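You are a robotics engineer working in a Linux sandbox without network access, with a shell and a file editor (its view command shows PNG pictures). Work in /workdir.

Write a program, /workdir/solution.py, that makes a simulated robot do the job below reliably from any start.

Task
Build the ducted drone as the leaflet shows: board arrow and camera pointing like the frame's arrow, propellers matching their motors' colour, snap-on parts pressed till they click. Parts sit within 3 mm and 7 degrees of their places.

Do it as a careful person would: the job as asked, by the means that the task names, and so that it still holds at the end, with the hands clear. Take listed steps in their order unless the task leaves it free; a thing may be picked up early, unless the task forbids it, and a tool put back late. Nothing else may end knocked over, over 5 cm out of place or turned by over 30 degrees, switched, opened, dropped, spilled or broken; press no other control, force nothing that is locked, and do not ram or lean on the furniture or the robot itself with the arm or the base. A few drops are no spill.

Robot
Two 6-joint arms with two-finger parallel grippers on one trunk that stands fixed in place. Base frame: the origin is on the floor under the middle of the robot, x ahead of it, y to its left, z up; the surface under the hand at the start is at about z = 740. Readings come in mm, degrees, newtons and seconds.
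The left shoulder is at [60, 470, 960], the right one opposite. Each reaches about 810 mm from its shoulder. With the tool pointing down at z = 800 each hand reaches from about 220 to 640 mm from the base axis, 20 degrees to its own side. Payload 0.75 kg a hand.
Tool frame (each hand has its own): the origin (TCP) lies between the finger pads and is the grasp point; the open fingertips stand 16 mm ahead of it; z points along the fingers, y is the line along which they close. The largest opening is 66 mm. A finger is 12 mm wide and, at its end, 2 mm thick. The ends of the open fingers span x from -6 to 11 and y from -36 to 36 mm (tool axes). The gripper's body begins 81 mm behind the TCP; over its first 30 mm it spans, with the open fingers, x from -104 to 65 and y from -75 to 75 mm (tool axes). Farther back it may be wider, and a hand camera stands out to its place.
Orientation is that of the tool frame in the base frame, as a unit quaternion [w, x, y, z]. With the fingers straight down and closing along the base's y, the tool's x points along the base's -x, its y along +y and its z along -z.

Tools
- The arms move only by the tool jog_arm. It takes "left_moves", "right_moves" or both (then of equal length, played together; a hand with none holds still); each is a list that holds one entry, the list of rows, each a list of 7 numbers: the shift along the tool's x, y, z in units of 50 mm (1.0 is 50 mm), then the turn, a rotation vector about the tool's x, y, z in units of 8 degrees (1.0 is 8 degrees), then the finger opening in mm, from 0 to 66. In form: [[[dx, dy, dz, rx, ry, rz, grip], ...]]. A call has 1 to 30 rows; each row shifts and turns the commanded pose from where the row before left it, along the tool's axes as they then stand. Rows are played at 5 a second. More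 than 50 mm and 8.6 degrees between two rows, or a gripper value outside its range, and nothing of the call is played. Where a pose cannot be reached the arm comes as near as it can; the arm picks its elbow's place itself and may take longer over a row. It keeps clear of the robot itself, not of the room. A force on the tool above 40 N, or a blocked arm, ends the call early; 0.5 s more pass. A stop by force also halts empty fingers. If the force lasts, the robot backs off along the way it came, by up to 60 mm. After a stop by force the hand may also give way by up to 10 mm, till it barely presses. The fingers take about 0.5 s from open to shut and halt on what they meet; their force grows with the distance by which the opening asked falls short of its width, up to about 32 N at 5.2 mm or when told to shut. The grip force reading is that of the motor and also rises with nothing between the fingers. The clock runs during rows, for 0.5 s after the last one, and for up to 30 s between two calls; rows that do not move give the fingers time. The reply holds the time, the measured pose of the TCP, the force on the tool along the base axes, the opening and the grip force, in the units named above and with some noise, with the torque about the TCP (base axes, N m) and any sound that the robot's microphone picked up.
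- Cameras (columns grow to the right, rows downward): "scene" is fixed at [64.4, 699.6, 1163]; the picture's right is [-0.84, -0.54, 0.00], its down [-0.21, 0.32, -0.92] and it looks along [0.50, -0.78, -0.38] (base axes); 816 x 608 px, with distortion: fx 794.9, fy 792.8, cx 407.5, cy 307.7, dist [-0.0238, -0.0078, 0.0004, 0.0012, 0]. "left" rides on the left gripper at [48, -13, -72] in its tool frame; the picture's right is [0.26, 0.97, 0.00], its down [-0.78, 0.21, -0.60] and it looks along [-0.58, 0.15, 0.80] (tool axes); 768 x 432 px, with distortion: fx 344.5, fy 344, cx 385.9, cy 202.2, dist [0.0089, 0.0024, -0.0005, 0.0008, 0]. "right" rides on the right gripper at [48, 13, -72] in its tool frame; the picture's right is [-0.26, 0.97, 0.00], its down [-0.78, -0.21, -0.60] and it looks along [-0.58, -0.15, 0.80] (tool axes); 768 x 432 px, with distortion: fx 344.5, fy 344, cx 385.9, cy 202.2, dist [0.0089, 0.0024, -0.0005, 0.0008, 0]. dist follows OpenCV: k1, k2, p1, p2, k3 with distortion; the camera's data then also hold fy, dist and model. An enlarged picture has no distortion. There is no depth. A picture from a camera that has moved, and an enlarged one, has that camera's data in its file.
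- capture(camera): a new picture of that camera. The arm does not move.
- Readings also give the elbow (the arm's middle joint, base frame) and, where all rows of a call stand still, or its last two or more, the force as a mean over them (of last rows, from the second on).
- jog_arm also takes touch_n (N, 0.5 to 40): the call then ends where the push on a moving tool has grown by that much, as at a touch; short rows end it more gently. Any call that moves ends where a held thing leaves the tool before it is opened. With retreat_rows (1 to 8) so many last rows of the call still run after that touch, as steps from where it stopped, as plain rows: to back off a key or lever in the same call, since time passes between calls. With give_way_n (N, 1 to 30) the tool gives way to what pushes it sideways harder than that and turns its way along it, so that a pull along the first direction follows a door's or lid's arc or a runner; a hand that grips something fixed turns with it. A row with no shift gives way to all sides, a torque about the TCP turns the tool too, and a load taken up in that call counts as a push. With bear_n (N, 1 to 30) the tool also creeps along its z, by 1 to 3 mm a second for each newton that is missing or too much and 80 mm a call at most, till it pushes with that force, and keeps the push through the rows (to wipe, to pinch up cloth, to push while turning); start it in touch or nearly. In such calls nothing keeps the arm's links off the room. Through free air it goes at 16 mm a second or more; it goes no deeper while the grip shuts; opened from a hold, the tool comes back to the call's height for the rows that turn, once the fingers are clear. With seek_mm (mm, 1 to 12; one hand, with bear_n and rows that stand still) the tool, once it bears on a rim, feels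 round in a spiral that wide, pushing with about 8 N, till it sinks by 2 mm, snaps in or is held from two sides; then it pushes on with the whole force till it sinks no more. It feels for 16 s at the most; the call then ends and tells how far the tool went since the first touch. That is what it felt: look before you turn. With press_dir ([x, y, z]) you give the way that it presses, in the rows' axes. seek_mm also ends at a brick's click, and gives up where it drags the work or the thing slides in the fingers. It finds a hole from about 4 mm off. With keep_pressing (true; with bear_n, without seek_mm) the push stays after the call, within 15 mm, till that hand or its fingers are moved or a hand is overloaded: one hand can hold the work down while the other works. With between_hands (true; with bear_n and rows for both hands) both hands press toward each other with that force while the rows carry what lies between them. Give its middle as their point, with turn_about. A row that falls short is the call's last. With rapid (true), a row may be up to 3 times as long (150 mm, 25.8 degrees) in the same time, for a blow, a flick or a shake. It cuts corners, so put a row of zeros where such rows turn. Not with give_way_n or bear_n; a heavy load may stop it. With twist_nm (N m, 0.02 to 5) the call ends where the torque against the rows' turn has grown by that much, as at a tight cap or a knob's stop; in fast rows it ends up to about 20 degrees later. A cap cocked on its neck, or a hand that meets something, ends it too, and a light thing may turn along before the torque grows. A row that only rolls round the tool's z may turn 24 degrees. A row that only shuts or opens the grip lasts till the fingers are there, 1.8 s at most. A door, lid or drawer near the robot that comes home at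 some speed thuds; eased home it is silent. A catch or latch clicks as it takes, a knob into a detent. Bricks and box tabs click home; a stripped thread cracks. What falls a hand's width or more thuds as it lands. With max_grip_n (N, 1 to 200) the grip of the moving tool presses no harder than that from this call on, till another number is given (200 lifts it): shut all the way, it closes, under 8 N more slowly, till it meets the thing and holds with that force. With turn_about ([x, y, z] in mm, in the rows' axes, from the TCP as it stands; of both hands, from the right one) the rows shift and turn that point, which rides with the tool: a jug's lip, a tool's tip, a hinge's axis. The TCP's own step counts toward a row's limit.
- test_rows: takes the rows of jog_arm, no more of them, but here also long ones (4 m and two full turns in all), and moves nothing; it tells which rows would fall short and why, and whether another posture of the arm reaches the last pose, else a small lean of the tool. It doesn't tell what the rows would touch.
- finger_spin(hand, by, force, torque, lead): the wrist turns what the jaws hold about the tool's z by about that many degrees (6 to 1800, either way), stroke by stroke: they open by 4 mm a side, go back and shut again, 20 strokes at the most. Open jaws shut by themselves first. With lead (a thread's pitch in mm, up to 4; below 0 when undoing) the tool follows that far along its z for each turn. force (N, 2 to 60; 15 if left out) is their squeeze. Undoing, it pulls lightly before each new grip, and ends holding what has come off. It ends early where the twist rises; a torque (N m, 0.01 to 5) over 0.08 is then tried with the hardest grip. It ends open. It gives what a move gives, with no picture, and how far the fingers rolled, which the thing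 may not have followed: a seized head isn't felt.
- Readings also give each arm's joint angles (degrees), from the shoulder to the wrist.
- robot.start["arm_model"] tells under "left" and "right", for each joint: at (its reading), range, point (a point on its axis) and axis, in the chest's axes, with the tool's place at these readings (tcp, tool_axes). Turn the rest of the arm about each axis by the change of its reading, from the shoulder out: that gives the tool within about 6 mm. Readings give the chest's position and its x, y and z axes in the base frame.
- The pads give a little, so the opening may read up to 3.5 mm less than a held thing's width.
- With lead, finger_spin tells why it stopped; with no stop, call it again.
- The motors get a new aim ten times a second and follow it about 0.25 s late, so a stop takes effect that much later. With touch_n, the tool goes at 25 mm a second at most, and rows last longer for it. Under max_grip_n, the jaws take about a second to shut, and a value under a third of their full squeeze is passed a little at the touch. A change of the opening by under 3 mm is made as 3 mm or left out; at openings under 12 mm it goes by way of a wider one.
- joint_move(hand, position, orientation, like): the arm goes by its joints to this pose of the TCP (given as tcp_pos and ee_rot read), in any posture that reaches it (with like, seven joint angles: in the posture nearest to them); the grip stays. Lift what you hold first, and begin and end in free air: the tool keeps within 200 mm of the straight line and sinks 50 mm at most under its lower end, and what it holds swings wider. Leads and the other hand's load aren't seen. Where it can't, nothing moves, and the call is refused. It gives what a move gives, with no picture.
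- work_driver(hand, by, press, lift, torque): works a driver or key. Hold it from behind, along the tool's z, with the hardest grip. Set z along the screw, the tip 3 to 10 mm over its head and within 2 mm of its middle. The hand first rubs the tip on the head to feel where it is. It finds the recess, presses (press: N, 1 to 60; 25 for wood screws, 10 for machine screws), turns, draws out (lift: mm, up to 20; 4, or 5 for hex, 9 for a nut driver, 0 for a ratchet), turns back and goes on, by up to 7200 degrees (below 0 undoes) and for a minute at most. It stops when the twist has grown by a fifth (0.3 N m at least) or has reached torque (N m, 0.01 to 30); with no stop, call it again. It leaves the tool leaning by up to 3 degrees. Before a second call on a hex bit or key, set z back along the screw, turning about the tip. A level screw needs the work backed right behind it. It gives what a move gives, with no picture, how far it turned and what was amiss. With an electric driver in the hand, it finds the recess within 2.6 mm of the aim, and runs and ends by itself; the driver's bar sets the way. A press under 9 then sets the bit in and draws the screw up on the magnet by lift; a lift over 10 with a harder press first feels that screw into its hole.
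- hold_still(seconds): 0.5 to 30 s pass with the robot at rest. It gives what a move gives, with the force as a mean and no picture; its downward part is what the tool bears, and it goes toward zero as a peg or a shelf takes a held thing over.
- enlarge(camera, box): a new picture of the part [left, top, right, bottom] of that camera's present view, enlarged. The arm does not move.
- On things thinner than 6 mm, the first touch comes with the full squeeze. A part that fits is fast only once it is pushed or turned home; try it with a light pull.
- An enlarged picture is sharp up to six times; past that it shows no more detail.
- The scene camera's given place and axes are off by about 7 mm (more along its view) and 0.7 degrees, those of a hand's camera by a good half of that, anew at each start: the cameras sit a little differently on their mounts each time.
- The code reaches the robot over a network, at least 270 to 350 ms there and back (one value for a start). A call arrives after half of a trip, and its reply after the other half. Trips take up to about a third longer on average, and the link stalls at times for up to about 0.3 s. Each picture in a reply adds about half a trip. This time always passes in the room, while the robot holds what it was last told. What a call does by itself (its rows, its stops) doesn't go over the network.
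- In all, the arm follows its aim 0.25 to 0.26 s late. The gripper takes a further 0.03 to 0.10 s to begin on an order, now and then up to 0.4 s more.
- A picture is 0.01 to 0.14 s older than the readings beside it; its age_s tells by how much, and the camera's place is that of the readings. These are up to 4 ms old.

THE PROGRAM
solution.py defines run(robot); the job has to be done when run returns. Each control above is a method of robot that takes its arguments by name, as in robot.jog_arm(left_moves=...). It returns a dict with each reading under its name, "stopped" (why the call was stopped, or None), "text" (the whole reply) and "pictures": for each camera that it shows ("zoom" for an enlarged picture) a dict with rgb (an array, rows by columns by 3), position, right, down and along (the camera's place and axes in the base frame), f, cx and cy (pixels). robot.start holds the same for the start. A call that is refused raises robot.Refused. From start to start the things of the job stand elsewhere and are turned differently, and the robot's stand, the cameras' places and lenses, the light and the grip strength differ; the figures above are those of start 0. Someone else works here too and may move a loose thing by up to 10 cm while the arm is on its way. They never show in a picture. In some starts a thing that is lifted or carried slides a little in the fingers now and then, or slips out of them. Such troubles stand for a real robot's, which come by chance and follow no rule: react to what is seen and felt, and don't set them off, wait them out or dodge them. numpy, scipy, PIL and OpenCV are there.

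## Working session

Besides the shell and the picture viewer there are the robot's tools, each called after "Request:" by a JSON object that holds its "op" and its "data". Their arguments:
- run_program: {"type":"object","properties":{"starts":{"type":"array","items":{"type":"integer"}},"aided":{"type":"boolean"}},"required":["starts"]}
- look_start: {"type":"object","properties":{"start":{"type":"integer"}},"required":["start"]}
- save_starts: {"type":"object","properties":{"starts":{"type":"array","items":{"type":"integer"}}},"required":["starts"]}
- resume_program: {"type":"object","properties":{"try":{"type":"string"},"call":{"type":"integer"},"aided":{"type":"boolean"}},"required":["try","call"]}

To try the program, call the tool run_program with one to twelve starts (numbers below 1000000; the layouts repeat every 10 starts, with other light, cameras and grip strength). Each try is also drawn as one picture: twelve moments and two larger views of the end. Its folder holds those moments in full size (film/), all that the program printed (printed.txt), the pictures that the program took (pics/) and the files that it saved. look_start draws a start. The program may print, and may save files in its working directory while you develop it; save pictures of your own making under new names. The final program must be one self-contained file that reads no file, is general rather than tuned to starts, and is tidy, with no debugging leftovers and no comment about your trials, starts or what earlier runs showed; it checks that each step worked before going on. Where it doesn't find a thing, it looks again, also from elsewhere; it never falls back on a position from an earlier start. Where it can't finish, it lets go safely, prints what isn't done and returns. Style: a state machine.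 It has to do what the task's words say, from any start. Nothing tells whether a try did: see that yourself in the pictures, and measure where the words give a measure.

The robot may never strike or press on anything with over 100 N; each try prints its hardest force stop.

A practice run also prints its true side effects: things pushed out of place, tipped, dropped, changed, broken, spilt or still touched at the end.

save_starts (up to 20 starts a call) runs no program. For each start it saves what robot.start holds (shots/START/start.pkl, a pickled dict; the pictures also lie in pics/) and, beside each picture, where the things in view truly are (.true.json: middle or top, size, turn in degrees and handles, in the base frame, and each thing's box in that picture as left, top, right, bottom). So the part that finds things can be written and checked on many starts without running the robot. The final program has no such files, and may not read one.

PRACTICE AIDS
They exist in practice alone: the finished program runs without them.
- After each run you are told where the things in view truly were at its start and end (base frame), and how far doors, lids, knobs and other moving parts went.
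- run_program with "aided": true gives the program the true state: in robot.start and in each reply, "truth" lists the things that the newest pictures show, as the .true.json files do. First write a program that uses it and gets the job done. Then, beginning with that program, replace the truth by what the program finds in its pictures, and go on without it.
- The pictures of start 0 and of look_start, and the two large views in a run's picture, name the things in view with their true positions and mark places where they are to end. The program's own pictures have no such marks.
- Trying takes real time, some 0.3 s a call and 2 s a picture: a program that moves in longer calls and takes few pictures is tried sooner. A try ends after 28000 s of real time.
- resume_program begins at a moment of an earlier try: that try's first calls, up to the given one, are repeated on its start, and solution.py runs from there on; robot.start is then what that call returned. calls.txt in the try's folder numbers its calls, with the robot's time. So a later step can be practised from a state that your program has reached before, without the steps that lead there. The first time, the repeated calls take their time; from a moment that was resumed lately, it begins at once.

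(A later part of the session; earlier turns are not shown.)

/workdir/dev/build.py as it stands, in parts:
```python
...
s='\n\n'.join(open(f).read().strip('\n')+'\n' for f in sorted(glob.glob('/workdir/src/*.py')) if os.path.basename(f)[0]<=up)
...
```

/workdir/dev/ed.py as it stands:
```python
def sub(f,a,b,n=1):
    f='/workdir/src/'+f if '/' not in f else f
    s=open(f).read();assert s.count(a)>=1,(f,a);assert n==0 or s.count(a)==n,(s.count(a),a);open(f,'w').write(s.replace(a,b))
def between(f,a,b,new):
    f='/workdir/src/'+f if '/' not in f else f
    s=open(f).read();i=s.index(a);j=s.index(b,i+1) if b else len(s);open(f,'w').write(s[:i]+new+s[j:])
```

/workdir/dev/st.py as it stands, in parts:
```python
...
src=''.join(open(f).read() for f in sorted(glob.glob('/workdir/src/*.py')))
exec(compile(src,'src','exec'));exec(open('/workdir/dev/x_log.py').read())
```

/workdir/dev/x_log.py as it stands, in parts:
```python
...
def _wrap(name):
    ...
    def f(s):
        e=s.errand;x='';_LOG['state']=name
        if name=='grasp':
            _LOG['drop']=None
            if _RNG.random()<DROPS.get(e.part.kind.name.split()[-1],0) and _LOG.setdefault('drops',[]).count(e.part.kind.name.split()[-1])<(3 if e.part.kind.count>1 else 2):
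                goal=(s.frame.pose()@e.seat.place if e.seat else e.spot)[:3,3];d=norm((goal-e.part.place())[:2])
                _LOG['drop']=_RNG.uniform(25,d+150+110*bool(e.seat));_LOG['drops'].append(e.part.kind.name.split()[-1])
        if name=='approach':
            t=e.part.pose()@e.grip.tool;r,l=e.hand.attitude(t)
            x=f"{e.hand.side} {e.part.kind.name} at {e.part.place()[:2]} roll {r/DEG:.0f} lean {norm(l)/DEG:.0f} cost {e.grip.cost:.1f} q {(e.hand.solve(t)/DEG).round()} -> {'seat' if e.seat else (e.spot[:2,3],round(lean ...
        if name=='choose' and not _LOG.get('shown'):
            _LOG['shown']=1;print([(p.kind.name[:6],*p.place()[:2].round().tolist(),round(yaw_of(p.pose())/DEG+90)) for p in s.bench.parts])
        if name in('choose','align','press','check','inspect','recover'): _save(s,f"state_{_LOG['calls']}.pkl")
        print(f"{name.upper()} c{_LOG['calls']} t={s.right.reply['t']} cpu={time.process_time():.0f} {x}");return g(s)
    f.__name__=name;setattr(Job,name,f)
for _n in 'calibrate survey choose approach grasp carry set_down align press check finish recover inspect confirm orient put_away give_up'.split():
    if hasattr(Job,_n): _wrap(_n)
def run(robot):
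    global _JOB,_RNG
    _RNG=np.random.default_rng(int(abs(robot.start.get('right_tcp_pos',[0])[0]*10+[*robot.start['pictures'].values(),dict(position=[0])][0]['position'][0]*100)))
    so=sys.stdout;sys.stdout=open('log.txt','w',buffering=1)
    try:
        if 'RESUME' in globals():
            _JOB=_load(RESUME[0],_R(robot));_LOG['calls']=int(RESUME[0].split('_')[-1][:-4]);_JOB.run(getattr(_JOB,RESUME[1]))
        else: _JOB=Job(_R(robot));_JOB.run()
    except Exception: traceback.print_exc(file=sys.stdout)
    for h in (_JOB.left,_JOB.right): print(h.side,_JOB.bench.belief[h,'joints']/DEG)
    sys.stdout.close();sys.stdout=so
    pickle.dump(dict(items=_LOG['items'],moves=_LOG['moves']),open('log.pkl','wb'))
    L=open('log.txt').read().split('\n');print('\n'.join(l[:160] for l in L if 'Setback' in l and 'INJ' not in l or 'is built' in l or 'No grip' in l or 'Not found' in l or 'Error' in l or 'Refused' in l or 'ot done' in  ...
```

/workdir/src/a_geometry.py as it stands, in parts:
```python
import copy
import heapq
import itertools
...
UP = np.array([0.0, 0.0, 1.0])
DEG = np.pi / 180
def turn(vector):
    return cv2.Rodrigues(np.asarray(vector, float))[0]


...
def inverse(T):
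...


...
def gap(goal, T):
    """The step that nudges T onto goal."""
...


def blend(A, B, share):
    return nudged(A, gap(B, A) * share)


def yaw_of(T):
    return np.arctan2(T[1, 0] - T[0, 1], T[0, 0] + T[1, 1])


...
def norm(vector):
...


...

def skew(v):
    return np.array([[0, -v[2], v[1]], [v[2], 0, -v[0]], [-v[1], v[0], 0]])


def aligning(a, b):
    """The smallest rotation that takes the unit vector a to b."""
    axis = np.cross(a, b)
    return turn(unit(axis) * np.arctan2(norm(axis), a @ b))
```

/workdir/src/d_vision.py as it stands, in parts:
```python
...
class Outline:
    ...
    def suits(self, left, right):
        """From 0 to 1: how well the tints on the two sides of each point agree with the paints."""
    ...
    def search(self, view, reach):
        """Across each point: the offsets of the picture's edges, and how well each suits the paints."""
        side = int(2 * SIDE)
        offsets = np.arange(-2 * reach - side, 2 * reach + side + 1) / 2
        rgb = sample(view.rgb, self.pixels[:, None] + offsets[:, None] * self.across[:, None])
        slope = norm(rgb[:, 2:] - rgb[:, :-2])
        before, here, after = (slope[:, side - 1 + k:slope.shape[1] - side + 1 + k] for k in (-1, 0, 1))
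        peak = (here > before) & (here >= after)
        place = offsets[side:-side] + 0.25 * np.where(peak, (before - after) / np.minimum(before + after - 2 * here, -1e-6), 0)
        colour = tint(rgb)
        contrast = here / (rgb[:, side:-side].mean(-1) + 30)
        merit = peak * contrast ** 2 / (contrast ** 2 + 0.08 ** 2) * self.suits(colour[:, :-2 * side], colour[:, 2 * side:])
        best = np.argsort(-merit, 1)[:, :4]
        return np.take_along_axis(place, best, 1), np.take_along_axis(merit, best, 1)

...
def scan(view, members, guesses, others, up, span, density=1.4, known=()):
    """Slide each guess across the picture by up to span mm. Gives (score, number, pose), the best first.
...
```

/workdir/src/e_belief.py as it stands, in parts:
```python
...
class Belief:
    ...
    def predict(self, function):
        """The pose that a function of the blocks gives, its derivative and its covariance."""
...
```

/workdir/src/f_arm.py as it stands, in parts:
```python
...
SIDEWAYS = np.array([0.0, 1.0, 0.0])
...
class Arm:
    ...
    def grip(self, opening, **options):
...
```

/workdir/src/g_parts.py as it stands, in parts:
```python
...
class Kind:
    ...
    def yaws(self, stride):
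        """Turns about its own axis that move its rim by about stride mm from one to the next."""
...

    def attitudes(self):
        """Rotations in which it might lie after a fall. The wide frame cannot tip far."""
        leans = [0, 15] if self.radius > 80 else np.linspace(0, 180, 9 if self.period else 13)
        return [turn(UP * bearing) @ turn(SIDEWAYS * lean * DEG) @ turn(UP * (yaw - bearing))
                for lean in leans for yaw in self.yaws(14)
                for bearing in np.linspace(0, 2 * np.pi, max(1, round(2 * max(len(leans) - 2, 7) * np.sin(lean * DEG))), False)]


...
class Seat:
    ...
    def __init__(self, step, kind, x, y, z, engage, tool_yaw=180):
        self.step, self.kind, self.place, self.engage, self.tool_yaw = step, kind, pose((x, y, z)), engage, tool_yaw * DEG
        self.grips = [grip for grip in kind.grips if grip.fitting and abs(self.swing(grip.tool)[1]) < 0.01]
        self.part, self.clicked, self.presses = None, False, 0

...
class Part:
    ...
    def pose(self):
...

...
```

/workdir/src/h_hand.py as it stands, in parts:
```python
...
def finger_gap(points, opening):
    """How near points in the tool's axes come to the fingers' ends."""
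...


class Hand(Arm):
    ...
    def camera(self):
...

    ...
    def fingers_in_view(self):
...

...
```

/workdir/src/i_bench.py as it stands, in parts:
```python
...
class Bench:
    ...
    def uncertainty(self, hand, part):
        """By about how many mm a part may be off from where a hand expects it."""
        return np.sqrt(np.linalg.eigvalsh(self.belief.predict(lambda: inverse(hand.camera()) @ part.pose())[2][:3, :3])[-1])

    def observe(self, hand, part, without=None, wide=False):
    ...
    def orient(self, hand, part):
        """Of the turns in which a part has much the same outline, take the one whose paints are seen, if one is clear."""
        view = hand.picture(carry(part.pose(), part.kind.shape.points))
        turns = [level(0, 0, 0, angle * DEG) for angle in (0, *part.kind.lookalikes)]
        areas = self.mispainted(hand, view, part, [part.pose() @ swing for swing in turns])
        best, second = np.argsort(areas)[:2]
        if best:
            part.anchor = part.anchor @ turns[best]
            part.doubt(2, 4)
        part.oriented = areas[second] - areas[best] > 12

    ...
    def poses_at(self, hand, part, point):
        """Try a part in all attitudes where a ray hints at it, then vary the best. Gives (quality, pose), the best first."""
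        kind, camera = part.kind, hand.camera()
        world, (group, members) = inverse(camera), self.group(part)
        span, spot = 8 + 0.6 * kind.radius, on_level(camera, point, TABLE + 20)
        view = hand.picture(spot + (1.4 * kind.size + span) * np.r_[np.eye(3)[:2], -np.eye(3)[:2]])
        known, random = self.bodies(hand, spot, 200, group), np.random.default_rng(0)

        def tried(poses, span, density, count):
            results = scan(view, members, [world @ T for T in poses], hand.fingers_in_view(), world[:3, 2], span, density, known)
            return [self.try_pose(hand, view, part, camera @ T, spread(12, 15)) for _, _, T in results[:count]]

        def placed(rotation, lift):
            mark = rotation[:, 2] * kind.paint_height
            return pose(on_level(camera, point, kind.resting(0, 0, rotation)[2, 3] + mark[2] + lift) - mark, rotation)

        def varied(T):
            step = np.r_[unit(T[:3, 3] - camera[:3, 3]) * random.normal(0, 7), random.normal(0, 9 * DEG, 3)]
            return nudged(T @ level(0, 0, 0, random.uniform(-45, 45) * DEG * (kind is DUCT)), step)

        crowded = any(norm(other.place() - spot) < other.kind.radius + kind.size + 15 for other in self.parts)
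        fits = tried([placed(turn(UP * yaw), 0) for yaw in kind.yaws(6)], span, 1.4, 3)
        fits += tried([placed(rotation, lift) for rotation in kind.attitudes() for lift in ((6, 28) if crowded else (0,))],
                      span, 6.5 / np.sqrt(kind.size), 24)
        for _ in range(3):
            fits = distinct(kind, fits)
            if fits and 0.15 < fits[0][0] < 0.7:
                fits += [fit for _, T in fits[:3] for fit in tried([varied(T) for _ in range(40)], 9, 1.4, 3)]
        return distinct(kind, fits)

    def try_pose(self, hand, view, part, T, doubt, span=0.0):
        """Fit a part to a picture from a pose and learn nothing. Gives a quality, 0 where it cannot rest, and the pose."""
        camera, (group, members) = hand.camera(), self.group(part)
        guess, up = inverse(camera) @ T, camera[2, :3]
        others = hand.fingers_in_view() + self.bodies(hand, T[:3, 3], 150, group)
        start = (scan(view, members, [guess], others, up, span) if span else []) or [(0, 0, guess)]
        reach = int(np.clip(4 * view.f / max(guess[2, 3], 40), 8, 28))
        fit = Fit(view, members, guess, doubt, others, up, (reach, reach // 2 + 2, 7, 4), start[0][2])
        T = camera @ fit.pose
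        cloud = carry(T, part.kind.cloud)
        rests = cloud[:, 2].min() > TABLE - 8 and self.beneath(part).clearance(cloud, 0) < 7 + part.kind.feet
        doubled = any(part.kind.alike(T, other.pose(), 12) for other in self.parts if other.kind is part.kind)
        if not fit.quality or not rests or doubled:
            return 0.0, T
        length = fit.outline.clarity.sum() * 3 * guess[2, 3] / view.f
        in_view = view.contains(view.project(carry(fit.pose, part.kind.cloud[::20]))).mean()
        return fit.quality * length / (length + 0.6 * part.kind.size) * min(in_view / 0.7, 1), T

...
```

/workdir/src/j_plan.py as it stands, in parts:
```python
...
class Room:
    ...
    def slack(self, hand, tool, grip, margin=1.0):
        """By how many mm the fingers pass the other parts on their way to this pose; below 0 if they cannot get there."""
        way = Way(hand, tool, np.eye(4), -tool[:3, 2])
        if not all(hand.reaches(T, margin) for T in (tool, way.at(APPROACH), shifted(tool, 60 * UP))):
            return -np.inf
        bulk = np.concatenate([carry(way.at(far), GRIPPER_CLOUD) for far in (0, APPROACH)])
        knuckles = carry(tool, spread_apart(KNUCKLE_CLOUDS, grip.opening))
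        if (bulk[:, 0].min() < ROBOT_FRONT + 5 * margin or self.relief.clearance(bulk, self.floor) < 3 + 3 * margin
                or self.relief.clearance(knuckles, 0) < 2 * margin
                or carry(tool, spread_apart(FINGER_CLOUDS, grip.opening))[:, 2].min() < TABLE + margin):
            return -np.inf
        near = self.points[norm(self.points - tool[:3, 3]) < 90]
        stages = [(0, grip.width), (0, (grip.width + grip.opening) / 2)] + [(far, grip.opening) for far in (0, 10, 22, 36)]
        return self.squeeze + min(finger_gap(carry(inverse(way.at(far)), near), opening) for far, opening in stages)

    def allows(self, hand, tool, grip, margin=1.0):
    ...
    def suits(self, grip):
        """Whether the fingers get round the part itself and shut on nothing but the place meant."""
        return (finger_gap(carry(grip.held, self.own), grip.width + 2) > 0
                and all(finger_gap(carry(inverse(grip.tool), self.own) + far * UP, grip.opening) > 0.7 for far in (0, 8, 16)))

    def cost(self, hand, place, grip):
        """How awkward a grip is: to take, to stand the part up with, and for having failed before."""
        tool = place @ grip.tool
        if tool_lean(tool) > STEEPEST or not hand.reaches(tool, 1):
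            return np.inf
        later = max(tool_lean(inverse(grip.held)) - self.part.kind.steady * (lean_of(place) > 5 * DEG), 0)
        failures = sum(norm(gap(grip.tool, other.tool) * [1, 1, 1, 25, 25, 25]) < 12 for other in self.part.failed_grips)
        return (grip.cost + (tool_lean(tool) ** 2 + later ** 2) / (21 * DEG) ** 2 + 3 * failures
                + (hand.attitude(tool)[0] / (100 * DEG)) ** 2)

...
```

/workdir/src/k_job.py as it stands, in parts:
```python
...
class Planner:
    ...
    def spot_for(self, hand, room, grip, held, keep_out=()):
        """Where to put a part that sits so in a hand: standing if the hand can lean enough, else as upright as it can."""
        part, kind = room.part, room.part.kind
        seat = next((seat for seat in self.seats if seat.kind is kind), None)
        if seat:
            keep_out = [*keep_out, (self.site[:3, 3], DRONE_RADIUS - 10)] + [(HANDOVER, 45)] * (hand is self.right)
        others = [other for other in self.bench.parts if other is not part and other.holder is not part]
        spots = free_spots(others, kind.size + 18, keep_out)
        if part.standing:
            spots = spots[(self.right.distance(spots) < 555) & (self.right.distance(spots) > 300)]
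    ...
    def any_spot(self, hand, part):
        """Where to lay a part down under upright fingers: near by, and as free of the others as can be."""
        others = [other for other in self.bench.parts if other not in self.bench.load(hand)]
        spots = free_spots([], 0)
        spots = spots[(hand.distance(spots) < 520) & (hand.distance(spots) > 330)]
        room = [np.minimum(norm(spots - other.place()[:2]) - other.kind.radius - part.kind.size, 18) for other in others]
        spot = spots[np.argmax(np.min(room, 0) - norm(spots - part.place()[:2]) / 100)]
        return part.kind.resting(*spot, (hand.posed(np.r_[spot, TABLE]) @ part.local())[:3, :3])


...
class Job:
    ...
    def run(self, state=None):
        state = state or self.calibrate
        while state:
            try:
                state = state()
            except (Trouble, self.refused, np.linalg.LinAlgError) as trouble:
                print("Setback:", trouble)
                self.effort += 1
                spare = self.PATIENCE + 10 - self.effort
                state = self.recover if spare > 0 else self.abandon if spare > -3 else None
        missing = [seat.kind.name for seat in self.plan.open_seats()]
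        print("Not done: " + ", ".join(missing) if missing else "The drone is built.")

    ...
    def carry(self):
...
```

```bash
cd /workdir; cat > /tmp/e.py <<'E'
exec(open('/workdir/dev/ed.py').read())
between('a_geometry.py','def blend(','def yaw_of','')
between('a_geometry.py','def skew(','def aligning','')
sub('a_geometry.py','import copy\n','''"""Builds the ducted drone in the order of its leaflet: board, canopy, ducts, propellers, battery, antenna.

The parts are found by fitting painted models of them to the pictures of the hand cameras. One Kalman filter keeps their
poses together with the errors of the arms' readings and of the cameras' mounts. The right hand stands the frame on a
site that it reaches well and fits each part there; the left hand brings over the parts that lie beyond the right one.
Job, at the end of this file, is the state machine.
"""
import copy
''')
F='d_vision.py'
sub(F,'''        place = offsets[side:-side] + 0.25 * np.where(peak, (before - after) / np.minimum(before + after - 2 * here, -1e-6), 0)
''','''        bend = np.minimum(before + after - 2 * here, -1e-6)
        place = offsets[side:-side] + 0.25 * np.where(peak, (before - after) / bend, 0)
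''')
sub(F,'''        merit = peak * contrast ** 2 / (contrast ** 2 + 0.08 ** 2) * self.suits(colour[:, :-2 * side], colour[:, 2 * side:])
''','''        merit = peak * contrast ** 2 / (contrast ** 2 + 0.08 ** 2)
        merit *= self.suits(colour[:, :-2 * side], colour[:, 2 * side:])
''')
F='g_parts.py'
sub(F,'''        return [turn(UP * bearing) @ turn(SIDEWAYS * lean * DEG) @ turn(UP * (yaw - bearing))
                for lean in leans for yaw in self.yaws(14)
                for bearing in np.linspace(0, 2 * np.pi, max(1, round(2 * max(len(leans) - 2, 7) * np.sin(lean * DEG))), False)]
''','''        most = 2 * max(len(leans) - 2, 7)
        return [turn(UP * bearing) @ turn(SIDEWAYS * lean * DEG) @ turn(UP * (yaw - bearing))
                for lean in leans for yaw in self.yaws(14)
                for bearing in np.linspace(0, 2 * np.pi, max(1, round(most * np.sin(lean * DEG))), endpoint=False)]
''')
sub(F,'''        self.step, self.kind, self.place, self.engage, self.tool_yaw = step, kind, pose((x, y, z)), engage, tool_yaw * DEG
''','''        self.step, self.kind, self.place = step, kind, pose((x, y, z))
        self.engage, self.tool_yaw = engage, tool_yaw * DEG
''')
F='i_bench.py'
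sub(F,'''        return np.sqrt(np.linalg.eigvalsh(self.belief.predict(lambda: inverse(hand.camera()) @ part.pose())[2][:3, :3])[-1])
''','''        _, _, covariance = self.belief.predict(lambda: inverse(hand.camera()) @ part.pose())
        return np.sqrt(np.linalg.eigvalsh(covariance[:3, :3])[-1])
''')
sub(F,'"""Of the turns in which a part has much the same outline, take the one whose paints are seen, if one is clear."""','"""Of the turns in which a part has much the same outline, take the one whose paints are clearly seen."""')
sub(F,'"""Try a part in all attitudes where a ray hints at it, then vary the best. Gives (quality, pose), the best first."""','"""Try a part in all attitudes where a ray hints at it, and vary the best. Gives (quality, pose), best first."""')
sub(F,'''            results = scan(view, members, [world @ T for T in poses], hand.fingers_in_view(), world[:3, 2], span, density, known)
''','''            guesses = [world @ T for T in poses]
            results = scan(view, members, guesses, hand.fingers_in_view(), world[:3, 2], span, density, known)
''')
sub(F,'''        fits += tried([placed(rotation, lift) for rotation in kind.attitudes() for lift in ((6, 28) if crowded else (0,))],
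                      span, 6.5 / np.sqrt(kind.size), 24)
''','''        poses = [placed(rotation, lift) for rotation in kind.attitudes() for lift in ((6, 28) if crowded else (0,))]
        fits += tried(poses, span, 6.5 / np.sqrt(kind.size), 24)
''')
sub(F,'"""Fit a part to a picture from a pose and learn nothing. Gives a quality, 0 where it cannot rest, and the pose."""','"""Fit a part to a picture and learn nothing. Gives a quality, 0 where it cannot rest, and the pose."""')
F='j_plan.py'
sub(F,'"""By how many mm the fingers pass the other parts on their way to this pose; below 0 if they cannot get there."""','"""By how many mm the fingers pass the other parts on their way to this pose; below 0 if they do not."""')
sub(F,'''        stages = [(0, grip.width), (0, (grip.width + grip.opening) / 2)] + [(far, grip.opening) for far in (0, 10, 22, 36)]
''','''        stages = [(0, grip.width), (0, (grip.width + grip.opening) / 2)]
        stages += [(far, grip.opening) for far in (0, 10, 22, 36)]
''')
sub(F,'''        return (finger_gap(carry(grip.held, self.own), grip.width + 2) > 0
                and all(finger_gap(carry(inverse(grip.tool), self.own) + far * UP, grip.opening) > 0.7 for far in (0, 8, 16)))
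''','''        before = carry(inverse(grip.tool), self.own)
        return (finger_gap(carry(grip.held, self.own), grip.width + 2) > 0
                and all(finger_gap(before + far * UP, grip.opening) > 0.7 for far in (0, 8, 16)))
''')
sub(F,'''        failures = sum(norm(gap(grip.tool, other.tool) * [1, 1, 1, 25, 25, 25]) < 12 for other in self.part.failed_grips)
''','''        failures = sum(norm(gap(grip.tool, other.tool) * np.repeat([1, 25], 3)) < 12
                       for other in self.part.failed_grips)
''')
F='k_job.py'
sub(F,'"""Where to put a part that sits so in a hand: standing if the hand can lean enough, else as upright as it can."""','"""Where to put a part that sits so in a hand: as nearly standing as the hand can lean for it."""')
sub(F,'''        room = [np.minimum(norm(spots - other.place()[:2]) - other.kind.radius - part.kind.size, 18) for other in others]
        spot = spots[np.argmax(np.min(room, 0) - norm(spots - part.place()[:2]) / 100)]
''','''        room = np.min([norm(spots - other.place()[:2]) - other.kind.radius for other in others], 0)
        spot = spots[np.argmax(np.minimum(room, part.kind.size + 18) - norm(spots - part.place()[:2]) / 100)]
''')
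sub(F,'(Trouble, self.refused, np.linalg.LinAlgError)','(Trouble, self.refused, ValueError, cv2.error)')
sub('/workdir/dev/x_log.py','''        e=s.errand;x='';_LOG['state']=name
''','''        e=s.errand;x='';_LOG['state']=name
        if time.process_time()>globals().get('CPU',700) or _LOG['calls']>globals().get('CALLS',2600): raise RuntimeError('Error: dev limit')
''')
sub('/workdir/dev/x_log.py',"or 'ot done' in l))","or 'ot done' in l)[-700:])")
sub('/workdir/dev/x_log.py',"put_away give_up'","put_away give_up abandon'")
E
python3 /tmp/e.py; awk 'length>120{print FILENAME": "FNR": "length}' src/*.py; python3 dev/build.py dev/x_log.py
```

```text
2426 lines
```

Request:
{"op": "run_program", "data": {"starts": [22,27,28,36,39,33,30,31]}}

```text
start 22: the program ran to its end; ended at 2126 s after 1407 calls; force stops 0; side effects: none; picture: runs/025_start22/film.png
truly, at the start (base frame, mm): ducted drone frame middle [555.0, -118.0, 756.0], turned -95.0 degrees; flight board middle [468.0, -388.0, 746.0], turned -72.0 degrees; propeller duct middle [367.0, 0.0, 753.0], turned -73.0 degrees; propeller duct middle [372.0, -217.0, 753.0], turned -120.0 degrees; propeller duct middle [634.0, -310.0, 753.0], turned -91.0 degrees; propeller duct middle [654.0, 93.0, 753.0], turned -80.0 degrees; push-on propeller middle [460.0, 124.0, 748.0], turned -79.0 degrees; push-on propeller middle [676.0, 214.0, 748.0], turned -81.0 degrees; push-on propeller middle [601.0, 208.0, 748.0], turned -79.0 degrees; push-on propeller middle [462.0, 218.0, 748.0], turned -67.0 degrees; camera canopy middle [631.0, -398.0, 754.0], turned -104.0 degrees; clip-in battery middle [530.0, -399.0, 749.0], turned -4.0 degrees; video antenna middle [570.0, 135.0,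 762.0], turned -122.0 degrees; thumb nut middle [450.0, 337.0, 746.0], turned -90.0 degrees; thumb nut middle [508.0, 337.0, 746.0], turned -90.0 degrees; thumb nut middle [566.0, 337.0, 746.0], turned -90.0 degrees
truly, at the end (base frame, mm): ducted drone frame middle [419.0, -177.0, 756.0], turned -50.0 degrees; propeller duct middle [415.0, -256.0, 760.0], turned -50.0 degrees; propeller duct middle [340.0, -167.0, 760.0], turned -140.0 degrees; propeller duct middle [498.0, -187.0, 760.0], turned -140.0 degrees; propeller duct middle [423.0, -98.0, 760.0], turned -140.0 degrees; push-on propeller middle [340.0, -167.0, 772.0], turned 129.0 degrees; push-on propeller middle [423.0, -98.0, 772.0], turned 130.0 degrees; push-on propeller middle [498.0, -187.0, 772.0], turned 130.0 degrees; push-on propeller middle [415.0, -256.0, 772.0], turned 130.0 degrees; camera canopy middle [418.0, -177.0, 762.0], turned -50.0 degrees; clip-in battery middle [419.0, -177.0, 780.0], turned -50.0 degrees; video antenna middle [456.0, -145.0, 770.0], turned -169.0 degrees; thumb nut middle [450.0, 337.0, 746.0], turned -90.0 degrees; top plate middle [480.0, 475.0, 748.0], turned -95.0 degrees; thumb nut middle [508.0, 337.0, 746.0], turned -90.0 degrees; spacer middle [566.0, 387.0, 752.0], turned -90.0 degrees
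Setback: the duct is not seen in the hand
Setback: the green propeller was missed
Setback: the fingers did not get down round the green propeller
The drone is built.

start 27: the program ran to its end; ended at 1889 s after 1335 calls; force stops 0; side effects: none; picture: runs/025_start27/film.png
truly, at the start (base frame, mm): ducted drone frame middle [587.0, -107.0, 756.0], turned -75.0 degrees; flight board middle [496.0, -429.0, 746.0], turned -104.0 degrees; propeller duct middle [500.0, 65.0, 753.0], turned -112.0 degrees; propeller duct middle [418.0, -257.0, 753.0], turned -114.0 degrees; propeller duct middle [624.0, -265.0, 753.0], turned -96.0 degrees; propeller duct middle [637.0, 60.0, 753.0], turned -92.0 degrees; push-on propeller middle [423.0, 239.0, 748.0], turned -111.0 degrees; push-on propeller middle [553.0, 258.0, 748.0], turned -78.0 degrees; push-on propeller middle [623.0, 240.0, 748.0], turned -67.0 degrees; push-on propeller middle [501.0, 195.0, 748.0], turned -111.0 degrees; camera canopy middle [645.0, -353.0, 754.0], turned -84.0 degrees; clip-in battery middle [553.0, -395.0, 749.0], turned 25.0 degrees; video antenna middle [656.0, 176.0, 762.0], turned -118.0 degrees; thumb nut middle [450.0, 337.0, 746.0], turned -90.0 degrees; thumb nut middle [508.0, 337.0, 746.0], turned -90.0 degrees; spacer middle [450.0, 387.0, 752.0], turned -90.0 degrees
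truly, at the end (base frame, mm): ducted drone frame middle [410.0, -176.0, 756.0], turned -50.0 degrees; propeller duct middle [332.0, -167.0, 760.0], turned -139.0 degrees; propeller duct middle [407.0, -255.0, 760.0], turned -139.0 degrees; propeller duct middle [489.0, -185.0, 760.0], turned -50.0 degrees; propeller duct middle [414.0, -97.0, 760.0], turned -140.0 degrees; push-on propeller middle [332.0, -167.0, 772.0], turned 131.0 degrees; push-on propeller middle [414.0, -97.0, 772.0], turned 132.0 degrees; push-on propeller middle [489.0, -185.0, 772.0], turned 130.0 degrees; push-on propeller middle [407.0, -255.0, 772.0], turned 131.0 degrees; camera canopy middle [410.0, -176.0, 762.0], turned -50.0 degrees; clip-in battery middle [410.0, -176.0, 780.0], turned 131.0 degrees; video antenna middle [448.0, -144.0, 770.0], turned -145.0 degrees; spacer middle [450.0, 387.0, 752.0], turned -90.0 degrees; thumb nut middle [450.0, 337.0, 746.0], turned -90.0 degrees; top plate middle [480.0, 475.0, 748.0], turned -95.0 degrees; spacer middle [508.0, 387.0, 752.0], turned -90.0 degrees
The drone is built.

start 28: the program ran to its end; ended at 2158 s after 1417 calls; force stops 0; side effects: none; picture: runs/025_start28/film.png
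truly, at the start (base frame, mm): ducted drone frame middle [539.0, -114.0, 756.0], turned -54.0 degrees; flight board middle [550.0, -440.0, 746.0], turned -94.0 degrees; propeller duct middle [501.0, 55.0, 753.0], turned -80.0 degrees; propeller duct middle [469.0, -291.0, 753.0], turned -85.0 degrees; propeller duct middle [629.0, -292.0, 753.0], turned -104.0 degrees; propeller duct middle [637.0, 71.0, 753.0], turned -101.0 degrees; push-on propeller middle [395.0, 112.0, 748.0], turned -84.0 degrees; push-on propeller middle [443.0, 215.0, 748.0], turned -103.0 degrees; push-on propeller middle [672.0, 192.0, 748.0], turned -103.0 degrees; push-on propeller middle [527.0, 164.0, 748.0], turned -99.0 degrees; camera canopy middle [685.0, -413.0, 754.0], turned -99.0 degrees; clip-in battery middle [546.0, -369.0, 749.0], turned 1.0 degrees; video antenna middle [601.0, 145.0, 762.0], turned -78.0 degrees
truly, at the end (base frame, mm): ducted drone frame middle [377.0, -181.0, 756.0], turned -48.0 degrees; propeller duct middle [456.0, -188.0, 760.0], turned -48.0 degrees; propeller duct middle [375.0, -260.0, 760.0], turned -48.0 degrees; propeller duct middle [298.0, -174.0, 760.0], turned 42.0 degrees; propeller duct middle [378.0, -102.0, 760.0], turned 132.0 degrees; push-on propeller middle [298.0, -174.0, 772.0], turned 131.0 degrees; push-on propeller middle [375.0, -260.0, 772.0], turned 132.0 degrees; push-on propeller middle [456.0, -188.0, 772.0], turned 131.0 degrees; push-on propeller middle [378.0, -102.0, 772.0], turned 132.0 degrees; camera canopy middle [376.0, -181.0, 762.0], turned -48.0 degrees; clip-in battery middle [377.0, -181.0, 780.0], turned -48.0 degrees; video antenna middle [413.0, -148.0, 770.0], turned -64.0 degrees; top plate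 middle [480.0, 475.0, 748.0], turned -95.0 degrees; thumb nut middle [508.0, 337.0, 746.0], turned -90.0 degrees; thumb nut middle [566.0, 337.0, 746.0], turned -90.0 degrees; camera deck middle [606.0, 474.0, 751.0], turned -82.0 degrees
The drone is built.

start 36: the program ran to its end; ended at 2235 s after 1432 calls; force stops 0; side effects: none; picture: runs/025_start36/film.png
truly, at the start (base frame, mm): ducted drone frame middle [524.0, -111.0, 756.0], turned -86.0 degrees; flight board middle [324.0, -291.0, 746.0], turned -79.0 degrees; propeller duct middle [439.0, 102.0, 753.0], turned -65.0 degrees; propeller duct middle [490.0, -264.0, 753.0], turned -66.0 degrees; propeller duct middle [676.0, -264.0, 753.0], turned -98.0 degrees; propeller duct middle [573.0, 108.0, 753.0], turned -103.0 degrees; push-on propeller middle [358.0, 222.0, 748.0], turned -91.0 degrees; push-on propeller middle [571.0, 213.0, 748.0], turned -90.0 degrees; push-on propeller middle [620.0, 216.0, 748.0], turned -89.0 degrees; push-on propeller middle [468.0, 240.0, 748.0], turned -101.0 degrees; camera canopy middle [607.0, -360.0, 754.0], turned -82.0 degrees; clip-in battery middle [504.0, -418.0, 749.0], turned -13.0 degrees; video antenna middle [678.0, 191.0, 762.0], turned -68.0 degrees; thumb nut middle [450.0, 337.0, 746.0], turned -90.0 degrees; spacer middle [450.0, 387.0, 752.0], turned -90.0 degrees; thumb nut middle [508.0, 337.0, 746.0], turned -90.0 degrees
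truly, at the end (base frame, mm): ducted drone frame middle [415.0, -175.0, 756.0], turned -51.0 degrees; propeller duct middle [337.0, -165.0, 760.0], turned -141.0 degrees; propeller duct middle [410.0, -254.0, 760.0], turned -51.0 degrees; propeller duct middle [420.0, -96.0, 760.0], turned -51.0 degrees; propeller duct middle [494.0, -186.0, 760.0], turned -141.0 degrees; push-on propeller middle [337.0, -165.0, 772.0], turned 129.0 degrees; push-on propeller middle [420.0, -96.0, 772.0], turned 130.0 degrees; push-on propeller middle [494.0, -186.0, 772.0], turned 129.0 degrees; push-on propeller middle [410.0, -254.0, 772.0], turned 129.0 degrees; camera canopy middle [415.0, -176.0, 762.0], turned -51.0 degrees; clip-in battery middle [415.0, -175.0, 780.0], turned -51.0 degrees; video antenna middle [453.0, -144.0, 770.0], turned -154.0 degrees; spacer middle [450.0, 387.0, 752.0], turned -90.0 degrees; thumb nut middle [450.0, 337.0, 746.0], turned -90.0 degrees; top plate middle [480.0, 475.0, 748.0], turned -95.0 degrees; spacer middle [508.0, 387.0, 752.0], turned -90.0 degrees
Setback: the arm was stopped: stopped in row 10 (right hand): the held thing left the tool; the commanded pose is now the measured one
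The drone is built.

start 39: the program ran to its end; ended at 2023 s after 1365 calls; force stops 0; side effects: none; picture: runs/025_start39/film.png
truly, at the start (base frame, mm): ducted drone frame middle [568.0, -104.0, 756.0], turned -106.0 degrees; flight board middle [365.0, -378.0, 746.0], turned -47.0 degrees; propeller duct middle [471.0, 88.0, 753.0], turned -68.0 degrees; propeller duct middle [407.0, -259.0, 753.0], turned -86.0 degrees; propeller duct middle [528.0, -268.0, 753.0], turned -51.0 degrees; propeller duct middle [602.0, 115.0, 753.0], turned -91.0 degrees; push-on propeller middle [368.0, 140.0, 748.0], turned -123.0 degrees; push-on propeller middle [549.0, 214.0, 748.0], turned -94.0 degrees; push-on propeller middle [605.0, 228.0, 748.0], turned -94.0 degrees; push-on propeller middle [466.0, 208.0, 748.0], turned -112.0 degrees; camera canopy middle [720.0, -379.0, 754.0], turned -77.0 degrees; clip-in battery middle [543.0, -429.0, 749.0], turned 13.0 degrees; video antenna middle [663.0, 228.0, 762.0], turned -118.0 degrees; thumb nut middle [450.0, 337.0, 746.0], turned -90.0 degrees; spacer middle [450.0, 387.0, 752.0], turned -90.0 degrees; thumb nut middle [508.0, 337.0, 746.0], turned -90.0 degrees
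truly, at the end (base frame, mm): ducted drone frame middle [429.0, -156.0, 756.0], turned -49.0 degrees; propeller duct middle [508.0, -165.0, 760.0], turned -139.0 degrees; propeller duct middle [351.0, -147.0, 760.0], turned -49.0 degrees; propeller duct middle [426.0, -235.0, 760.0], turned -49.0 degrees; propeller duct middle [433.0, -77.0, 760.0], turned -49.0 degrees; push-on propeller middle [351.0, -147.0, 772.0], turned 131.0 degrees; push-on propeller middle [433.0, -77.0, 772.0], turned 132.0 degrees; push-on propeller middle [508.0, -165.0, 772.0], turned 130.0 degrees; push-on propeller middle [426.0, -235.0, 772.0], turned 131.0 degrees; camera canopy middle [429.0, -157.0, 762.0], turned -49.0 degrees; clip-in battery middle [429.0, -156.0, 780.0], turned 131.0 degrees; video antenna middle [467.0, -124.0, 770.0], turned 117.0 degrees; spacer middle [450.0, 387.0, 752.0], turned -90.0 degrees; thumb nut middle [450.0, 337.0, 746.0], turned -90.0 degrees; top plate middle [480.0, 475.0, 748.0], turned -95.0 degrees; spacer middle [508.0, 387.0, 752.0], turned -90.0 degrees
The drone is built.

start 33: the program ran to its end; ended at 1924 s after 1279 calls; force stops 0; side effects: none; picture: runs/025_start33/film.png
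truly, at the start (base frame, mm): ducted drone frame middle [566.0, -56.0, 756.0], turned -108.0 degrees; flight board middle [449.0, -356.0, 746.0], turned -84.0 degrees; propeller duct middle [393.0, 67.0, 753.0], turned -92.0 degrees; propeller duct middle [394.0, -173.0, 753.0], turned -57.0 degrees; propeller duct middle [592.0, -249.0, 753.0], turned -116.0 degrees; propeller duct middle [630.0, 99.0, 753.0], turned -86.0 degrees; push-on propeller middle [452.0, 166.0, 748.0], turned -107.0 degrees; push-on propeller middle [579.0, 246.0, 748.0], turned -106.0 degrees; push-on propeller middle [644.0, 218.0, 748.0], turned -102.0 degrees; push-on propeller middle [530.0, 141.0, 748.0], turned -76.0 degrees; camera canopy middle [614.0, -356.0, 754.0], turned -102.0 degrees; clip-in battery middle [527.0, -423.0, 749.0], turned -10.0 degrees; video antenna middle [712.0, 208.0, 762.0], turned -76.0 degrees; thumb nut middle [450.0, 337.0, 746.0], turned -90.0 degrees; thumb nut middle [508.0, 337.0, 746.0], turned -90.0 degrees; spacer middle [450.0, 387.0, 752.0], turned -90.0 degrees
truly, at the end (base frame, mm): ducted drone frame middle [424.0, -178.0, 756.0], turned -50.0 degrees; propeller duct middle [503.0, -188.0, 760.0], turned -140.0 degrees; propeller duct middle [420.0, -257.0, 760.0], turned -50.0 degrees; propeller duct middle [345.0, -169.0, 760.0], turned -140.0 degrees; propeller duct middle [428.0, -99.0, 760.0], turned 130.0 degrees; push-on propeller middle [345.0, -169.0, 772.0], turned 130.0 degrees; push-on propeller middle [420.0, -257.0, 772.0], turned 130.0 degrees; push-on propeller middle [503.0, -188.0, 772.0], turned 130.0 degrees; push-on propeller middle [428.0, -99.0, 772.0], turned 131.0 degrees; camera canopy middle [424.0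, -179.0, 762.0], turned -50.0 degrees; clip-in battery middle [424.0, -178.0, 780.0], turned -50.0 degrees; video antenna middle [462.0, -147.0, 770.0], turned 162.0 degrees; spacer middle [450.0, 387.0, 752.0], turned -90.0 degrees; thumb nut middle [450.0, 337.0, 746.0], turned -90.0 degrees; spacer middle [508.0, 387.0, 752.0], turned -90.0 degrees; top plate middle [480.0, 475.0, 748.0], turned -95.0 degrees
Setback: the duct is not seen in the hand
The drone is built.

start 30: the program ran to its end; ended at 2044 s after 1363 calls; force stops 0; side effects: none; picture: runs/025_start30/film.png
truly, at the start (base frame, mm): ducted drone frame middle [528.0, -92.0, 756.0], turned -90.0 degrees; flight board middle [426.0, -342.0, 746.0], turned -57.0 degrees; propeller duct middle [377.0, 72.0, 753.0], turned -97.0 degrees; propeller duct middle [385.0, -189.0, 753.0], turned -73.0 degrees; propeller duct middle [618.0, -285.0, 753.0], turned -90.0 degrees; propeller duct middle [545.0, 60.0, 753.0], turned -61.0 degrees; push-on propeller middle [428.0, 254.0, 748.0], turned -90.0 degrees; push-on propeller middle [579.0, 239.0, 748.0], turned -93.0 degrees; push-on propeller middle [636.0, 209.0, 748.0], turned -112.0 degrees; push-on propeller middle [521.0, 200.0, 748.0], turned -127.0 degrees; camera canopy middle [683.0, -406.0, 754.0], turned -90.0 degrees; clip-in battery middle [515.0, -414.0, 749.0], turned -4.0 degrees; video antenna middle [708.0, 199.0, 762.0], turned -86.0 degrees; thumb nut middle [450.0, 337.0, 746.0], turned -90.0 degrees; thumb nut middle [508.0, 337.0, 746.0], turned -90.0 degrees; spacer middle [450.0, 387.0, 752.0], turned -90.0 degrees
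truly, at the end (base frame, mm): ducted drone frame middle [425.0, -173.0, 756.0], turned -48.0 degrees; propeller duct middle [504.0, -181.0, 760.0], turned -139.0 degrees; propeller duct middle [423.0, -253.0, 760.0], turned -48.0 degrees; propeller duct middle [346.0, -166.0, 760.0], turned 42.0 degrees; propeller duct middle [427.0, -94.0, 760.0], turned -138.0 degrees; push-on propeller middle [346.0, -166.0, 772.0], turned 131.0 degrees; push-on propeller middle [427.0, -94.0, 772.0], turned 132.0 degrees; push-on propeller middle [504.0, -181.0, 772.0], turned 131.0 degrees; push-on propeller middle [423.0, -253.0, 772.0], turned 132.0 degrees; camera canopy middle [424.0, -174.0, 762.0], turned -48.0 degrees; clip-in battery middle [425.0, -173.0, 780.0], turned -49.0 degrees; video antenna middle [462.0, -141.0, 770.0], turned 170.0 degrees; spacer middle [450.0, 387.0, 752.0], turned -90.0 degrees; thumb nut middle [450.0, 337.0, 746.0], turned -90.0 degrees; top plate middle [480.0, 475.0, 748.0], turned -95.0 degrees; spacer middle [508.0, 387.0, 752.0], turned -90.0 degrees
The drone is built.

start 31: the program ran to its end; ended at 1936 s after 1269 calls; force stops 0; side effects: none; picture: runs/025_start31/film.png
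truly, at the start (base frame, mm): ducted drone frame middle [569.0, -67.0, 756.0], turned -87.0 degrees; flight board middle [467.0, -438.0, 746.0], turned -65.0 degrees; propeller duct middle [441.0, 78.0, 753.0], turned -105.0 degrees; propeller duct middle [453.0, -256.0, 753.0], turned -80.0 degrees; propeller duct middle [599.0, -266.0, 753.0], turned -89.0 degrees; propeller duct middle [566.0, 97.0, 753.0], turned -68.0 degrees; push-on propeller middle [455.0, 263.0, 748.0], turned -86.0 degrees; push-on propeller middle [580.0, 255.0, 748.0], turned -115.0 degrees; push-on propeller middle [660.0, 179.0, 748.0], turned -108.0 degrees; push-on propeller middle [421.0, 207.0, 748.0], turned -87.0 degrees; camera canopy middle [583.0, -395.0, 754.0], turned -110.0 degrees; clip-in battery middle [502.0, -362.0, 749.0], turned 16.0 degrees; video antenna middle [722.0, 244.0, 762.0], turned -120.0 degrees; thumb nut middle [450.0, 337.0, 746.0], turned -90.0 degrees; spacer middle [450.0, 387.0, 752.0], turned -90.0 degrees; thumb nut middle [508.0, 337.0, 746.0], turned -90.0 degrees
truly, at the end (base frame, mm): ducted drone frame middle [416.0, -171.0, 756.0], turned -51.0 degrees; propeller duct middle [494.0, -182.0, 760.0], turned -140.0 degrees; propeller duct middle [411.0, -250.0, 760.0], turned -51.0 degrees; propeller duct middle [337.0, -161.0, 760.0], turned -51.0 degrees; propeller duct middle [421.0, -92.0, 760.0], turned -141.0 degrees; push-on propeller middle [337.0, -161.0, 772.0], turned 129.0 degrees; push-on propeller middle [421.0, -92.0, 772.0], turned 130.0 degrees; push-on propeller middle [494.0, -182.0, 772.0], turned 129.0 degrees; push-on propeller middle [411.0, -250.0, 772.0], turned 130.0 degrees; camera canopy middle [415.0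, -172.0, 762.0], turned -51.0 degrees; clip-in battery middle [416.0, -171.0, 780.0], turned 129.0 degrees; video antenna middle [454.0, -140.0, 770.0], turned -171.0 degrees; spacer middle [450.0, 387.0, 752.0], turned -90.0 degrees; thumb nut middle [450.0, 337.0, 746.0], turned -90.0 degrees; top plate middle [480.0, 475.0, 748.0], turned -95.0 degrees; spacer middle [508.0, 387.0, 752.0], turned -90.0 degrees
The drone is built.
```

```bash
cd /workdir; for r in 025_start22 025_start33; do for n in $(grep -n "^Setback" runs/$r/log.txt | cut -d: -f1); do echo "== $r"; sed -n "$((n-10)),$((n+4))p" runs/$r/log.txt | grep -v "glide to [12]" | cut -c1-250 | sed 's/ sd \[[^]]*\]//'; done; done
```

```text
== 025_start22
APPROACH c515 t=718.8 cpu=41 left duct at [653.42  88.74] roll 109 lean 22 cost 4.2 q [-29.  67.  37.  -9.  56. 115.] -> (array([320.,   0.]), 0)
  [96 c519 l duct table ok 0.64/0.52/0.60] n=1224 span=24.979779114531357 step [-0.15 -1.19  0.36] [-0.18  0.    0.  ] m=0
GRASP c519 t=723.2 cpu=42 
  [97 c527 l duct table ok 0.69] n=1296 span=0.0 step [-0.08 -0.12  0.22] [-0.11  0.   -0.04] m=2
   glide to 0.0 c533: 12.2(0.1,-0.0) 10.4(-0.4,-0.1) 7.3(0.6,-0.7) 5.1(0.3,0.7) 3.5(-0.1,1.2) 2.4(0.5,1.2) -0.2(-0.6,1.2) ang [-0.16  0.2  -0.23]
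CARRY c540 t=723.2 cpu=42 
  [98 c544 l duct hand FAIL 0.35] n=1079 span=0.0 step [-0.87  0.01 -0.32] [-0.24  1.57 -3.81] m=2 held [0. 0. 0. 0. 0. 0.]
  [99 c545 l duct hand FAIL 0.16/0.12/0.18] n=883 span=8 step [-0.86  0.27 -0.45] [-0.81 -0.75 -1.6 ] m=0 held [0. 0. 0. 0. 0. 0.]
Setback: the duct is not seen in the hand
RECOVER c545 t=723.2 cpu=42 
  [100 c546 l duct hand FAIL 0.35] n=1078 span=0.0 step [-0.88 -0.   -0.35] [-0.23  1.59 -3.82] m=1 held [0. 0. 0. 0. 0. 0.]
  [101 c547 l duct hand FAIL 0.18/0.13/0.15] n=1015 span=8 step [-1.93 -0.06 -2.7 ] [-3.45  0.07 -2.25] m=2 held [0. 0. 0. 0. 0. 0.]
SURVEY c549 t=723.2 cpu=43 
== 025_start22
  [124 c703 l green propeller table ok 0.75/0.20/0.07] n=130 span=45 step [-0.9  -0.39 -1.1 ] [-0.02 -0.02  0.12] m=1
SURVEY c703 t=993.7 cpu=96 
CHOOSE c703 t=993.7 cpu=96 
APPROACH c703 t=993.7 cpu=96 right green propeller at [319.17  -0.47] roll -22 lean 0 cost 0.0 q [ 61.  52.  65.  -0.  63. -22.] -> seat
  [125 c707 r green propeller table ok 0.76/0.12/0.75] n=159 span=24.547055237449783 step [-7.05  2.45 -0.31] [0.08 0.   0.65] m=1
GRASP c707 t=1067.3 cpu=97 
  [126 c712 r green propeller table ok 0.73] n=277 span=0.0 step [0.23 0.03 0.33] [ 0.02  0.08 -0.02] m=3
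   glide to 0.0 c722: 11.7(0.3,-0.8) 10.4(-0.1,-0.5) 8.1(0.4,-0.3) 6.6(0.3,-0.4) 5.7(0.0,-0.1) 3.4(-0.0,-0.0) 1.2(-0.7,0.3) -1.2(0.9,0.3) ang [-0.32  0.43  0.48]
Setback: the green propeller was missed
RECOVER c730 t=1097.3 cpu=97 
SURVEY c732 t=1101.1 cpu=97 
CHOOSE c732 t=1101.1 cpu=97 
APPROACH c732 t=1101.1 cpu=97 right green propeller at [312.14   1.98] roll 158 lean 0 cost 0.0 q [ 62.  50.  69.   0.  61. 158.] -> seat
== 025_start22
  [164 c1078 r orange propeller on ok 0.80] n=259 span=0.0 step [0.01 0.15 0.67] [0.14 0.09 0.09] m=0
   seated orange propeller True [0.06 0.28 0.19]
CHOOSE c1078 t=1637.3 cpu=105 
APPROACH c1078 t=1637.3 cpu=105 left green propeller at [675.7  207.79] roll 42 lean 38 cost 0.7 q [-15.  67.  43. -38.  50.  70.] -> (array([320.,   0.]), 0)
  [165 c1082 l green propeller table ok 0.68/0.68/0.68] n=250 span=20.063457533240594 step [0.97 0.21 0.55] [-0.03 -0.12 -9.85] m=2
GRASP c1082 t=1642.8 cpu=105 
  [166 c1088 l green propeller table ok 0.63] n=427 span=0.0 step [-0.34  0.83  0.81] [ 0.08 -0.05  0.01] m=3
   glide to 0.0 c1095: 11.8(0.2,-0.6) 10.2(-1.8,-1.0) 10.0(-1.4,0.4) 9.9(-2.3,0.1) 7.6(-0.8,0.5) 0.4(3.3,-1.7) ang [ 0.18 -0.1   0.09]
Setback: the fingers did not get down round the green propeller
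RECOVER c1100 t=1642.8 cpu=105 
SURVEY c1102 t=1642.8 cpu=105 
CHOOSE c1102 t=1642.8 cpu=105 
APPROACH c1102 t=1642.8 cpu=105 left green propeller at [676.58 207.57] roll -1 lean 28 cost 4.0 q [-23.  63.  48.   1.  42.  -1.] -> (array([320.,   0.]), 0)
== 025_start33
APPROACH c506 t=724.5 cpu=43 left duct at [627.   105.29] roll 66 lean 15 cost 3.0 q [-37.  65.  39.   7.  63.  61.] -> (array([320.,   0.]), 0)
  [100 c510 l duct table ok 0.71/0.54/0.56] n=1259 span=22.360982809840593 step [-0.62 -2.53 -0.94] [-0.36 -0.15 -0.06] m=2
GRASP c510 t=729.0 cpu=43 
  [101 c516 l duct table ok 0.73] n=1283 span=0.0 step [ 0.38 -0.44 -0.75] [-0.2  -0.11 -0.04] m=2
   glide to 0.0 c523: 12.3(0.2,0.1) 10.4(0.9,0.2) 8.0(0.0,-0.5) 6.1(0.5,-0.2) 4.3(0.7,-0.2) 2.4(-0.0,-0.0) 0.1(-0.3,0.4) ang [-0.12  0.18  0.11]
CARRY c530 t=729.0 cpu=43 
  [102 c534 l duct hand FAIL 0.40] n=964 span=0.0 step [ 0.68 -0.07 -1.49] [-0.6  -0.24  1.49] m=2 held [0. 0. 0. 0. 0. 0.]
  [103 c535 l duct hand FAIL 0.39/0.26/0.26] n=922 span=8 step [ 0.69 -0.04 -1.53] [-0.67 -0.33  1.56] m=0 held [0. 0. 0. 0. 0. 0.]
Setback: the duct is not seen in the hand
RECOVER c535 t=729.0 cpu=44 
  [104 c536 l duct hand FAIL 0.41] n=957 span=0.0 step [ 0.68 -0.09 -1.54] [-0.63 -0.25  1.5 ] m=0 held [0. 0. 0. 0. 0. 0.]
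  [105 c537 l duct hand FAIL 0.38/0.26/0.17] n=925 span=8 step [ 0.69 -0.03 -1.53] [-0.64 -0.33  1.55] m=0 held [0. 0. 0. 0. 0. 0.]
SURVEY c539 t=729.0 cpu=44 
```

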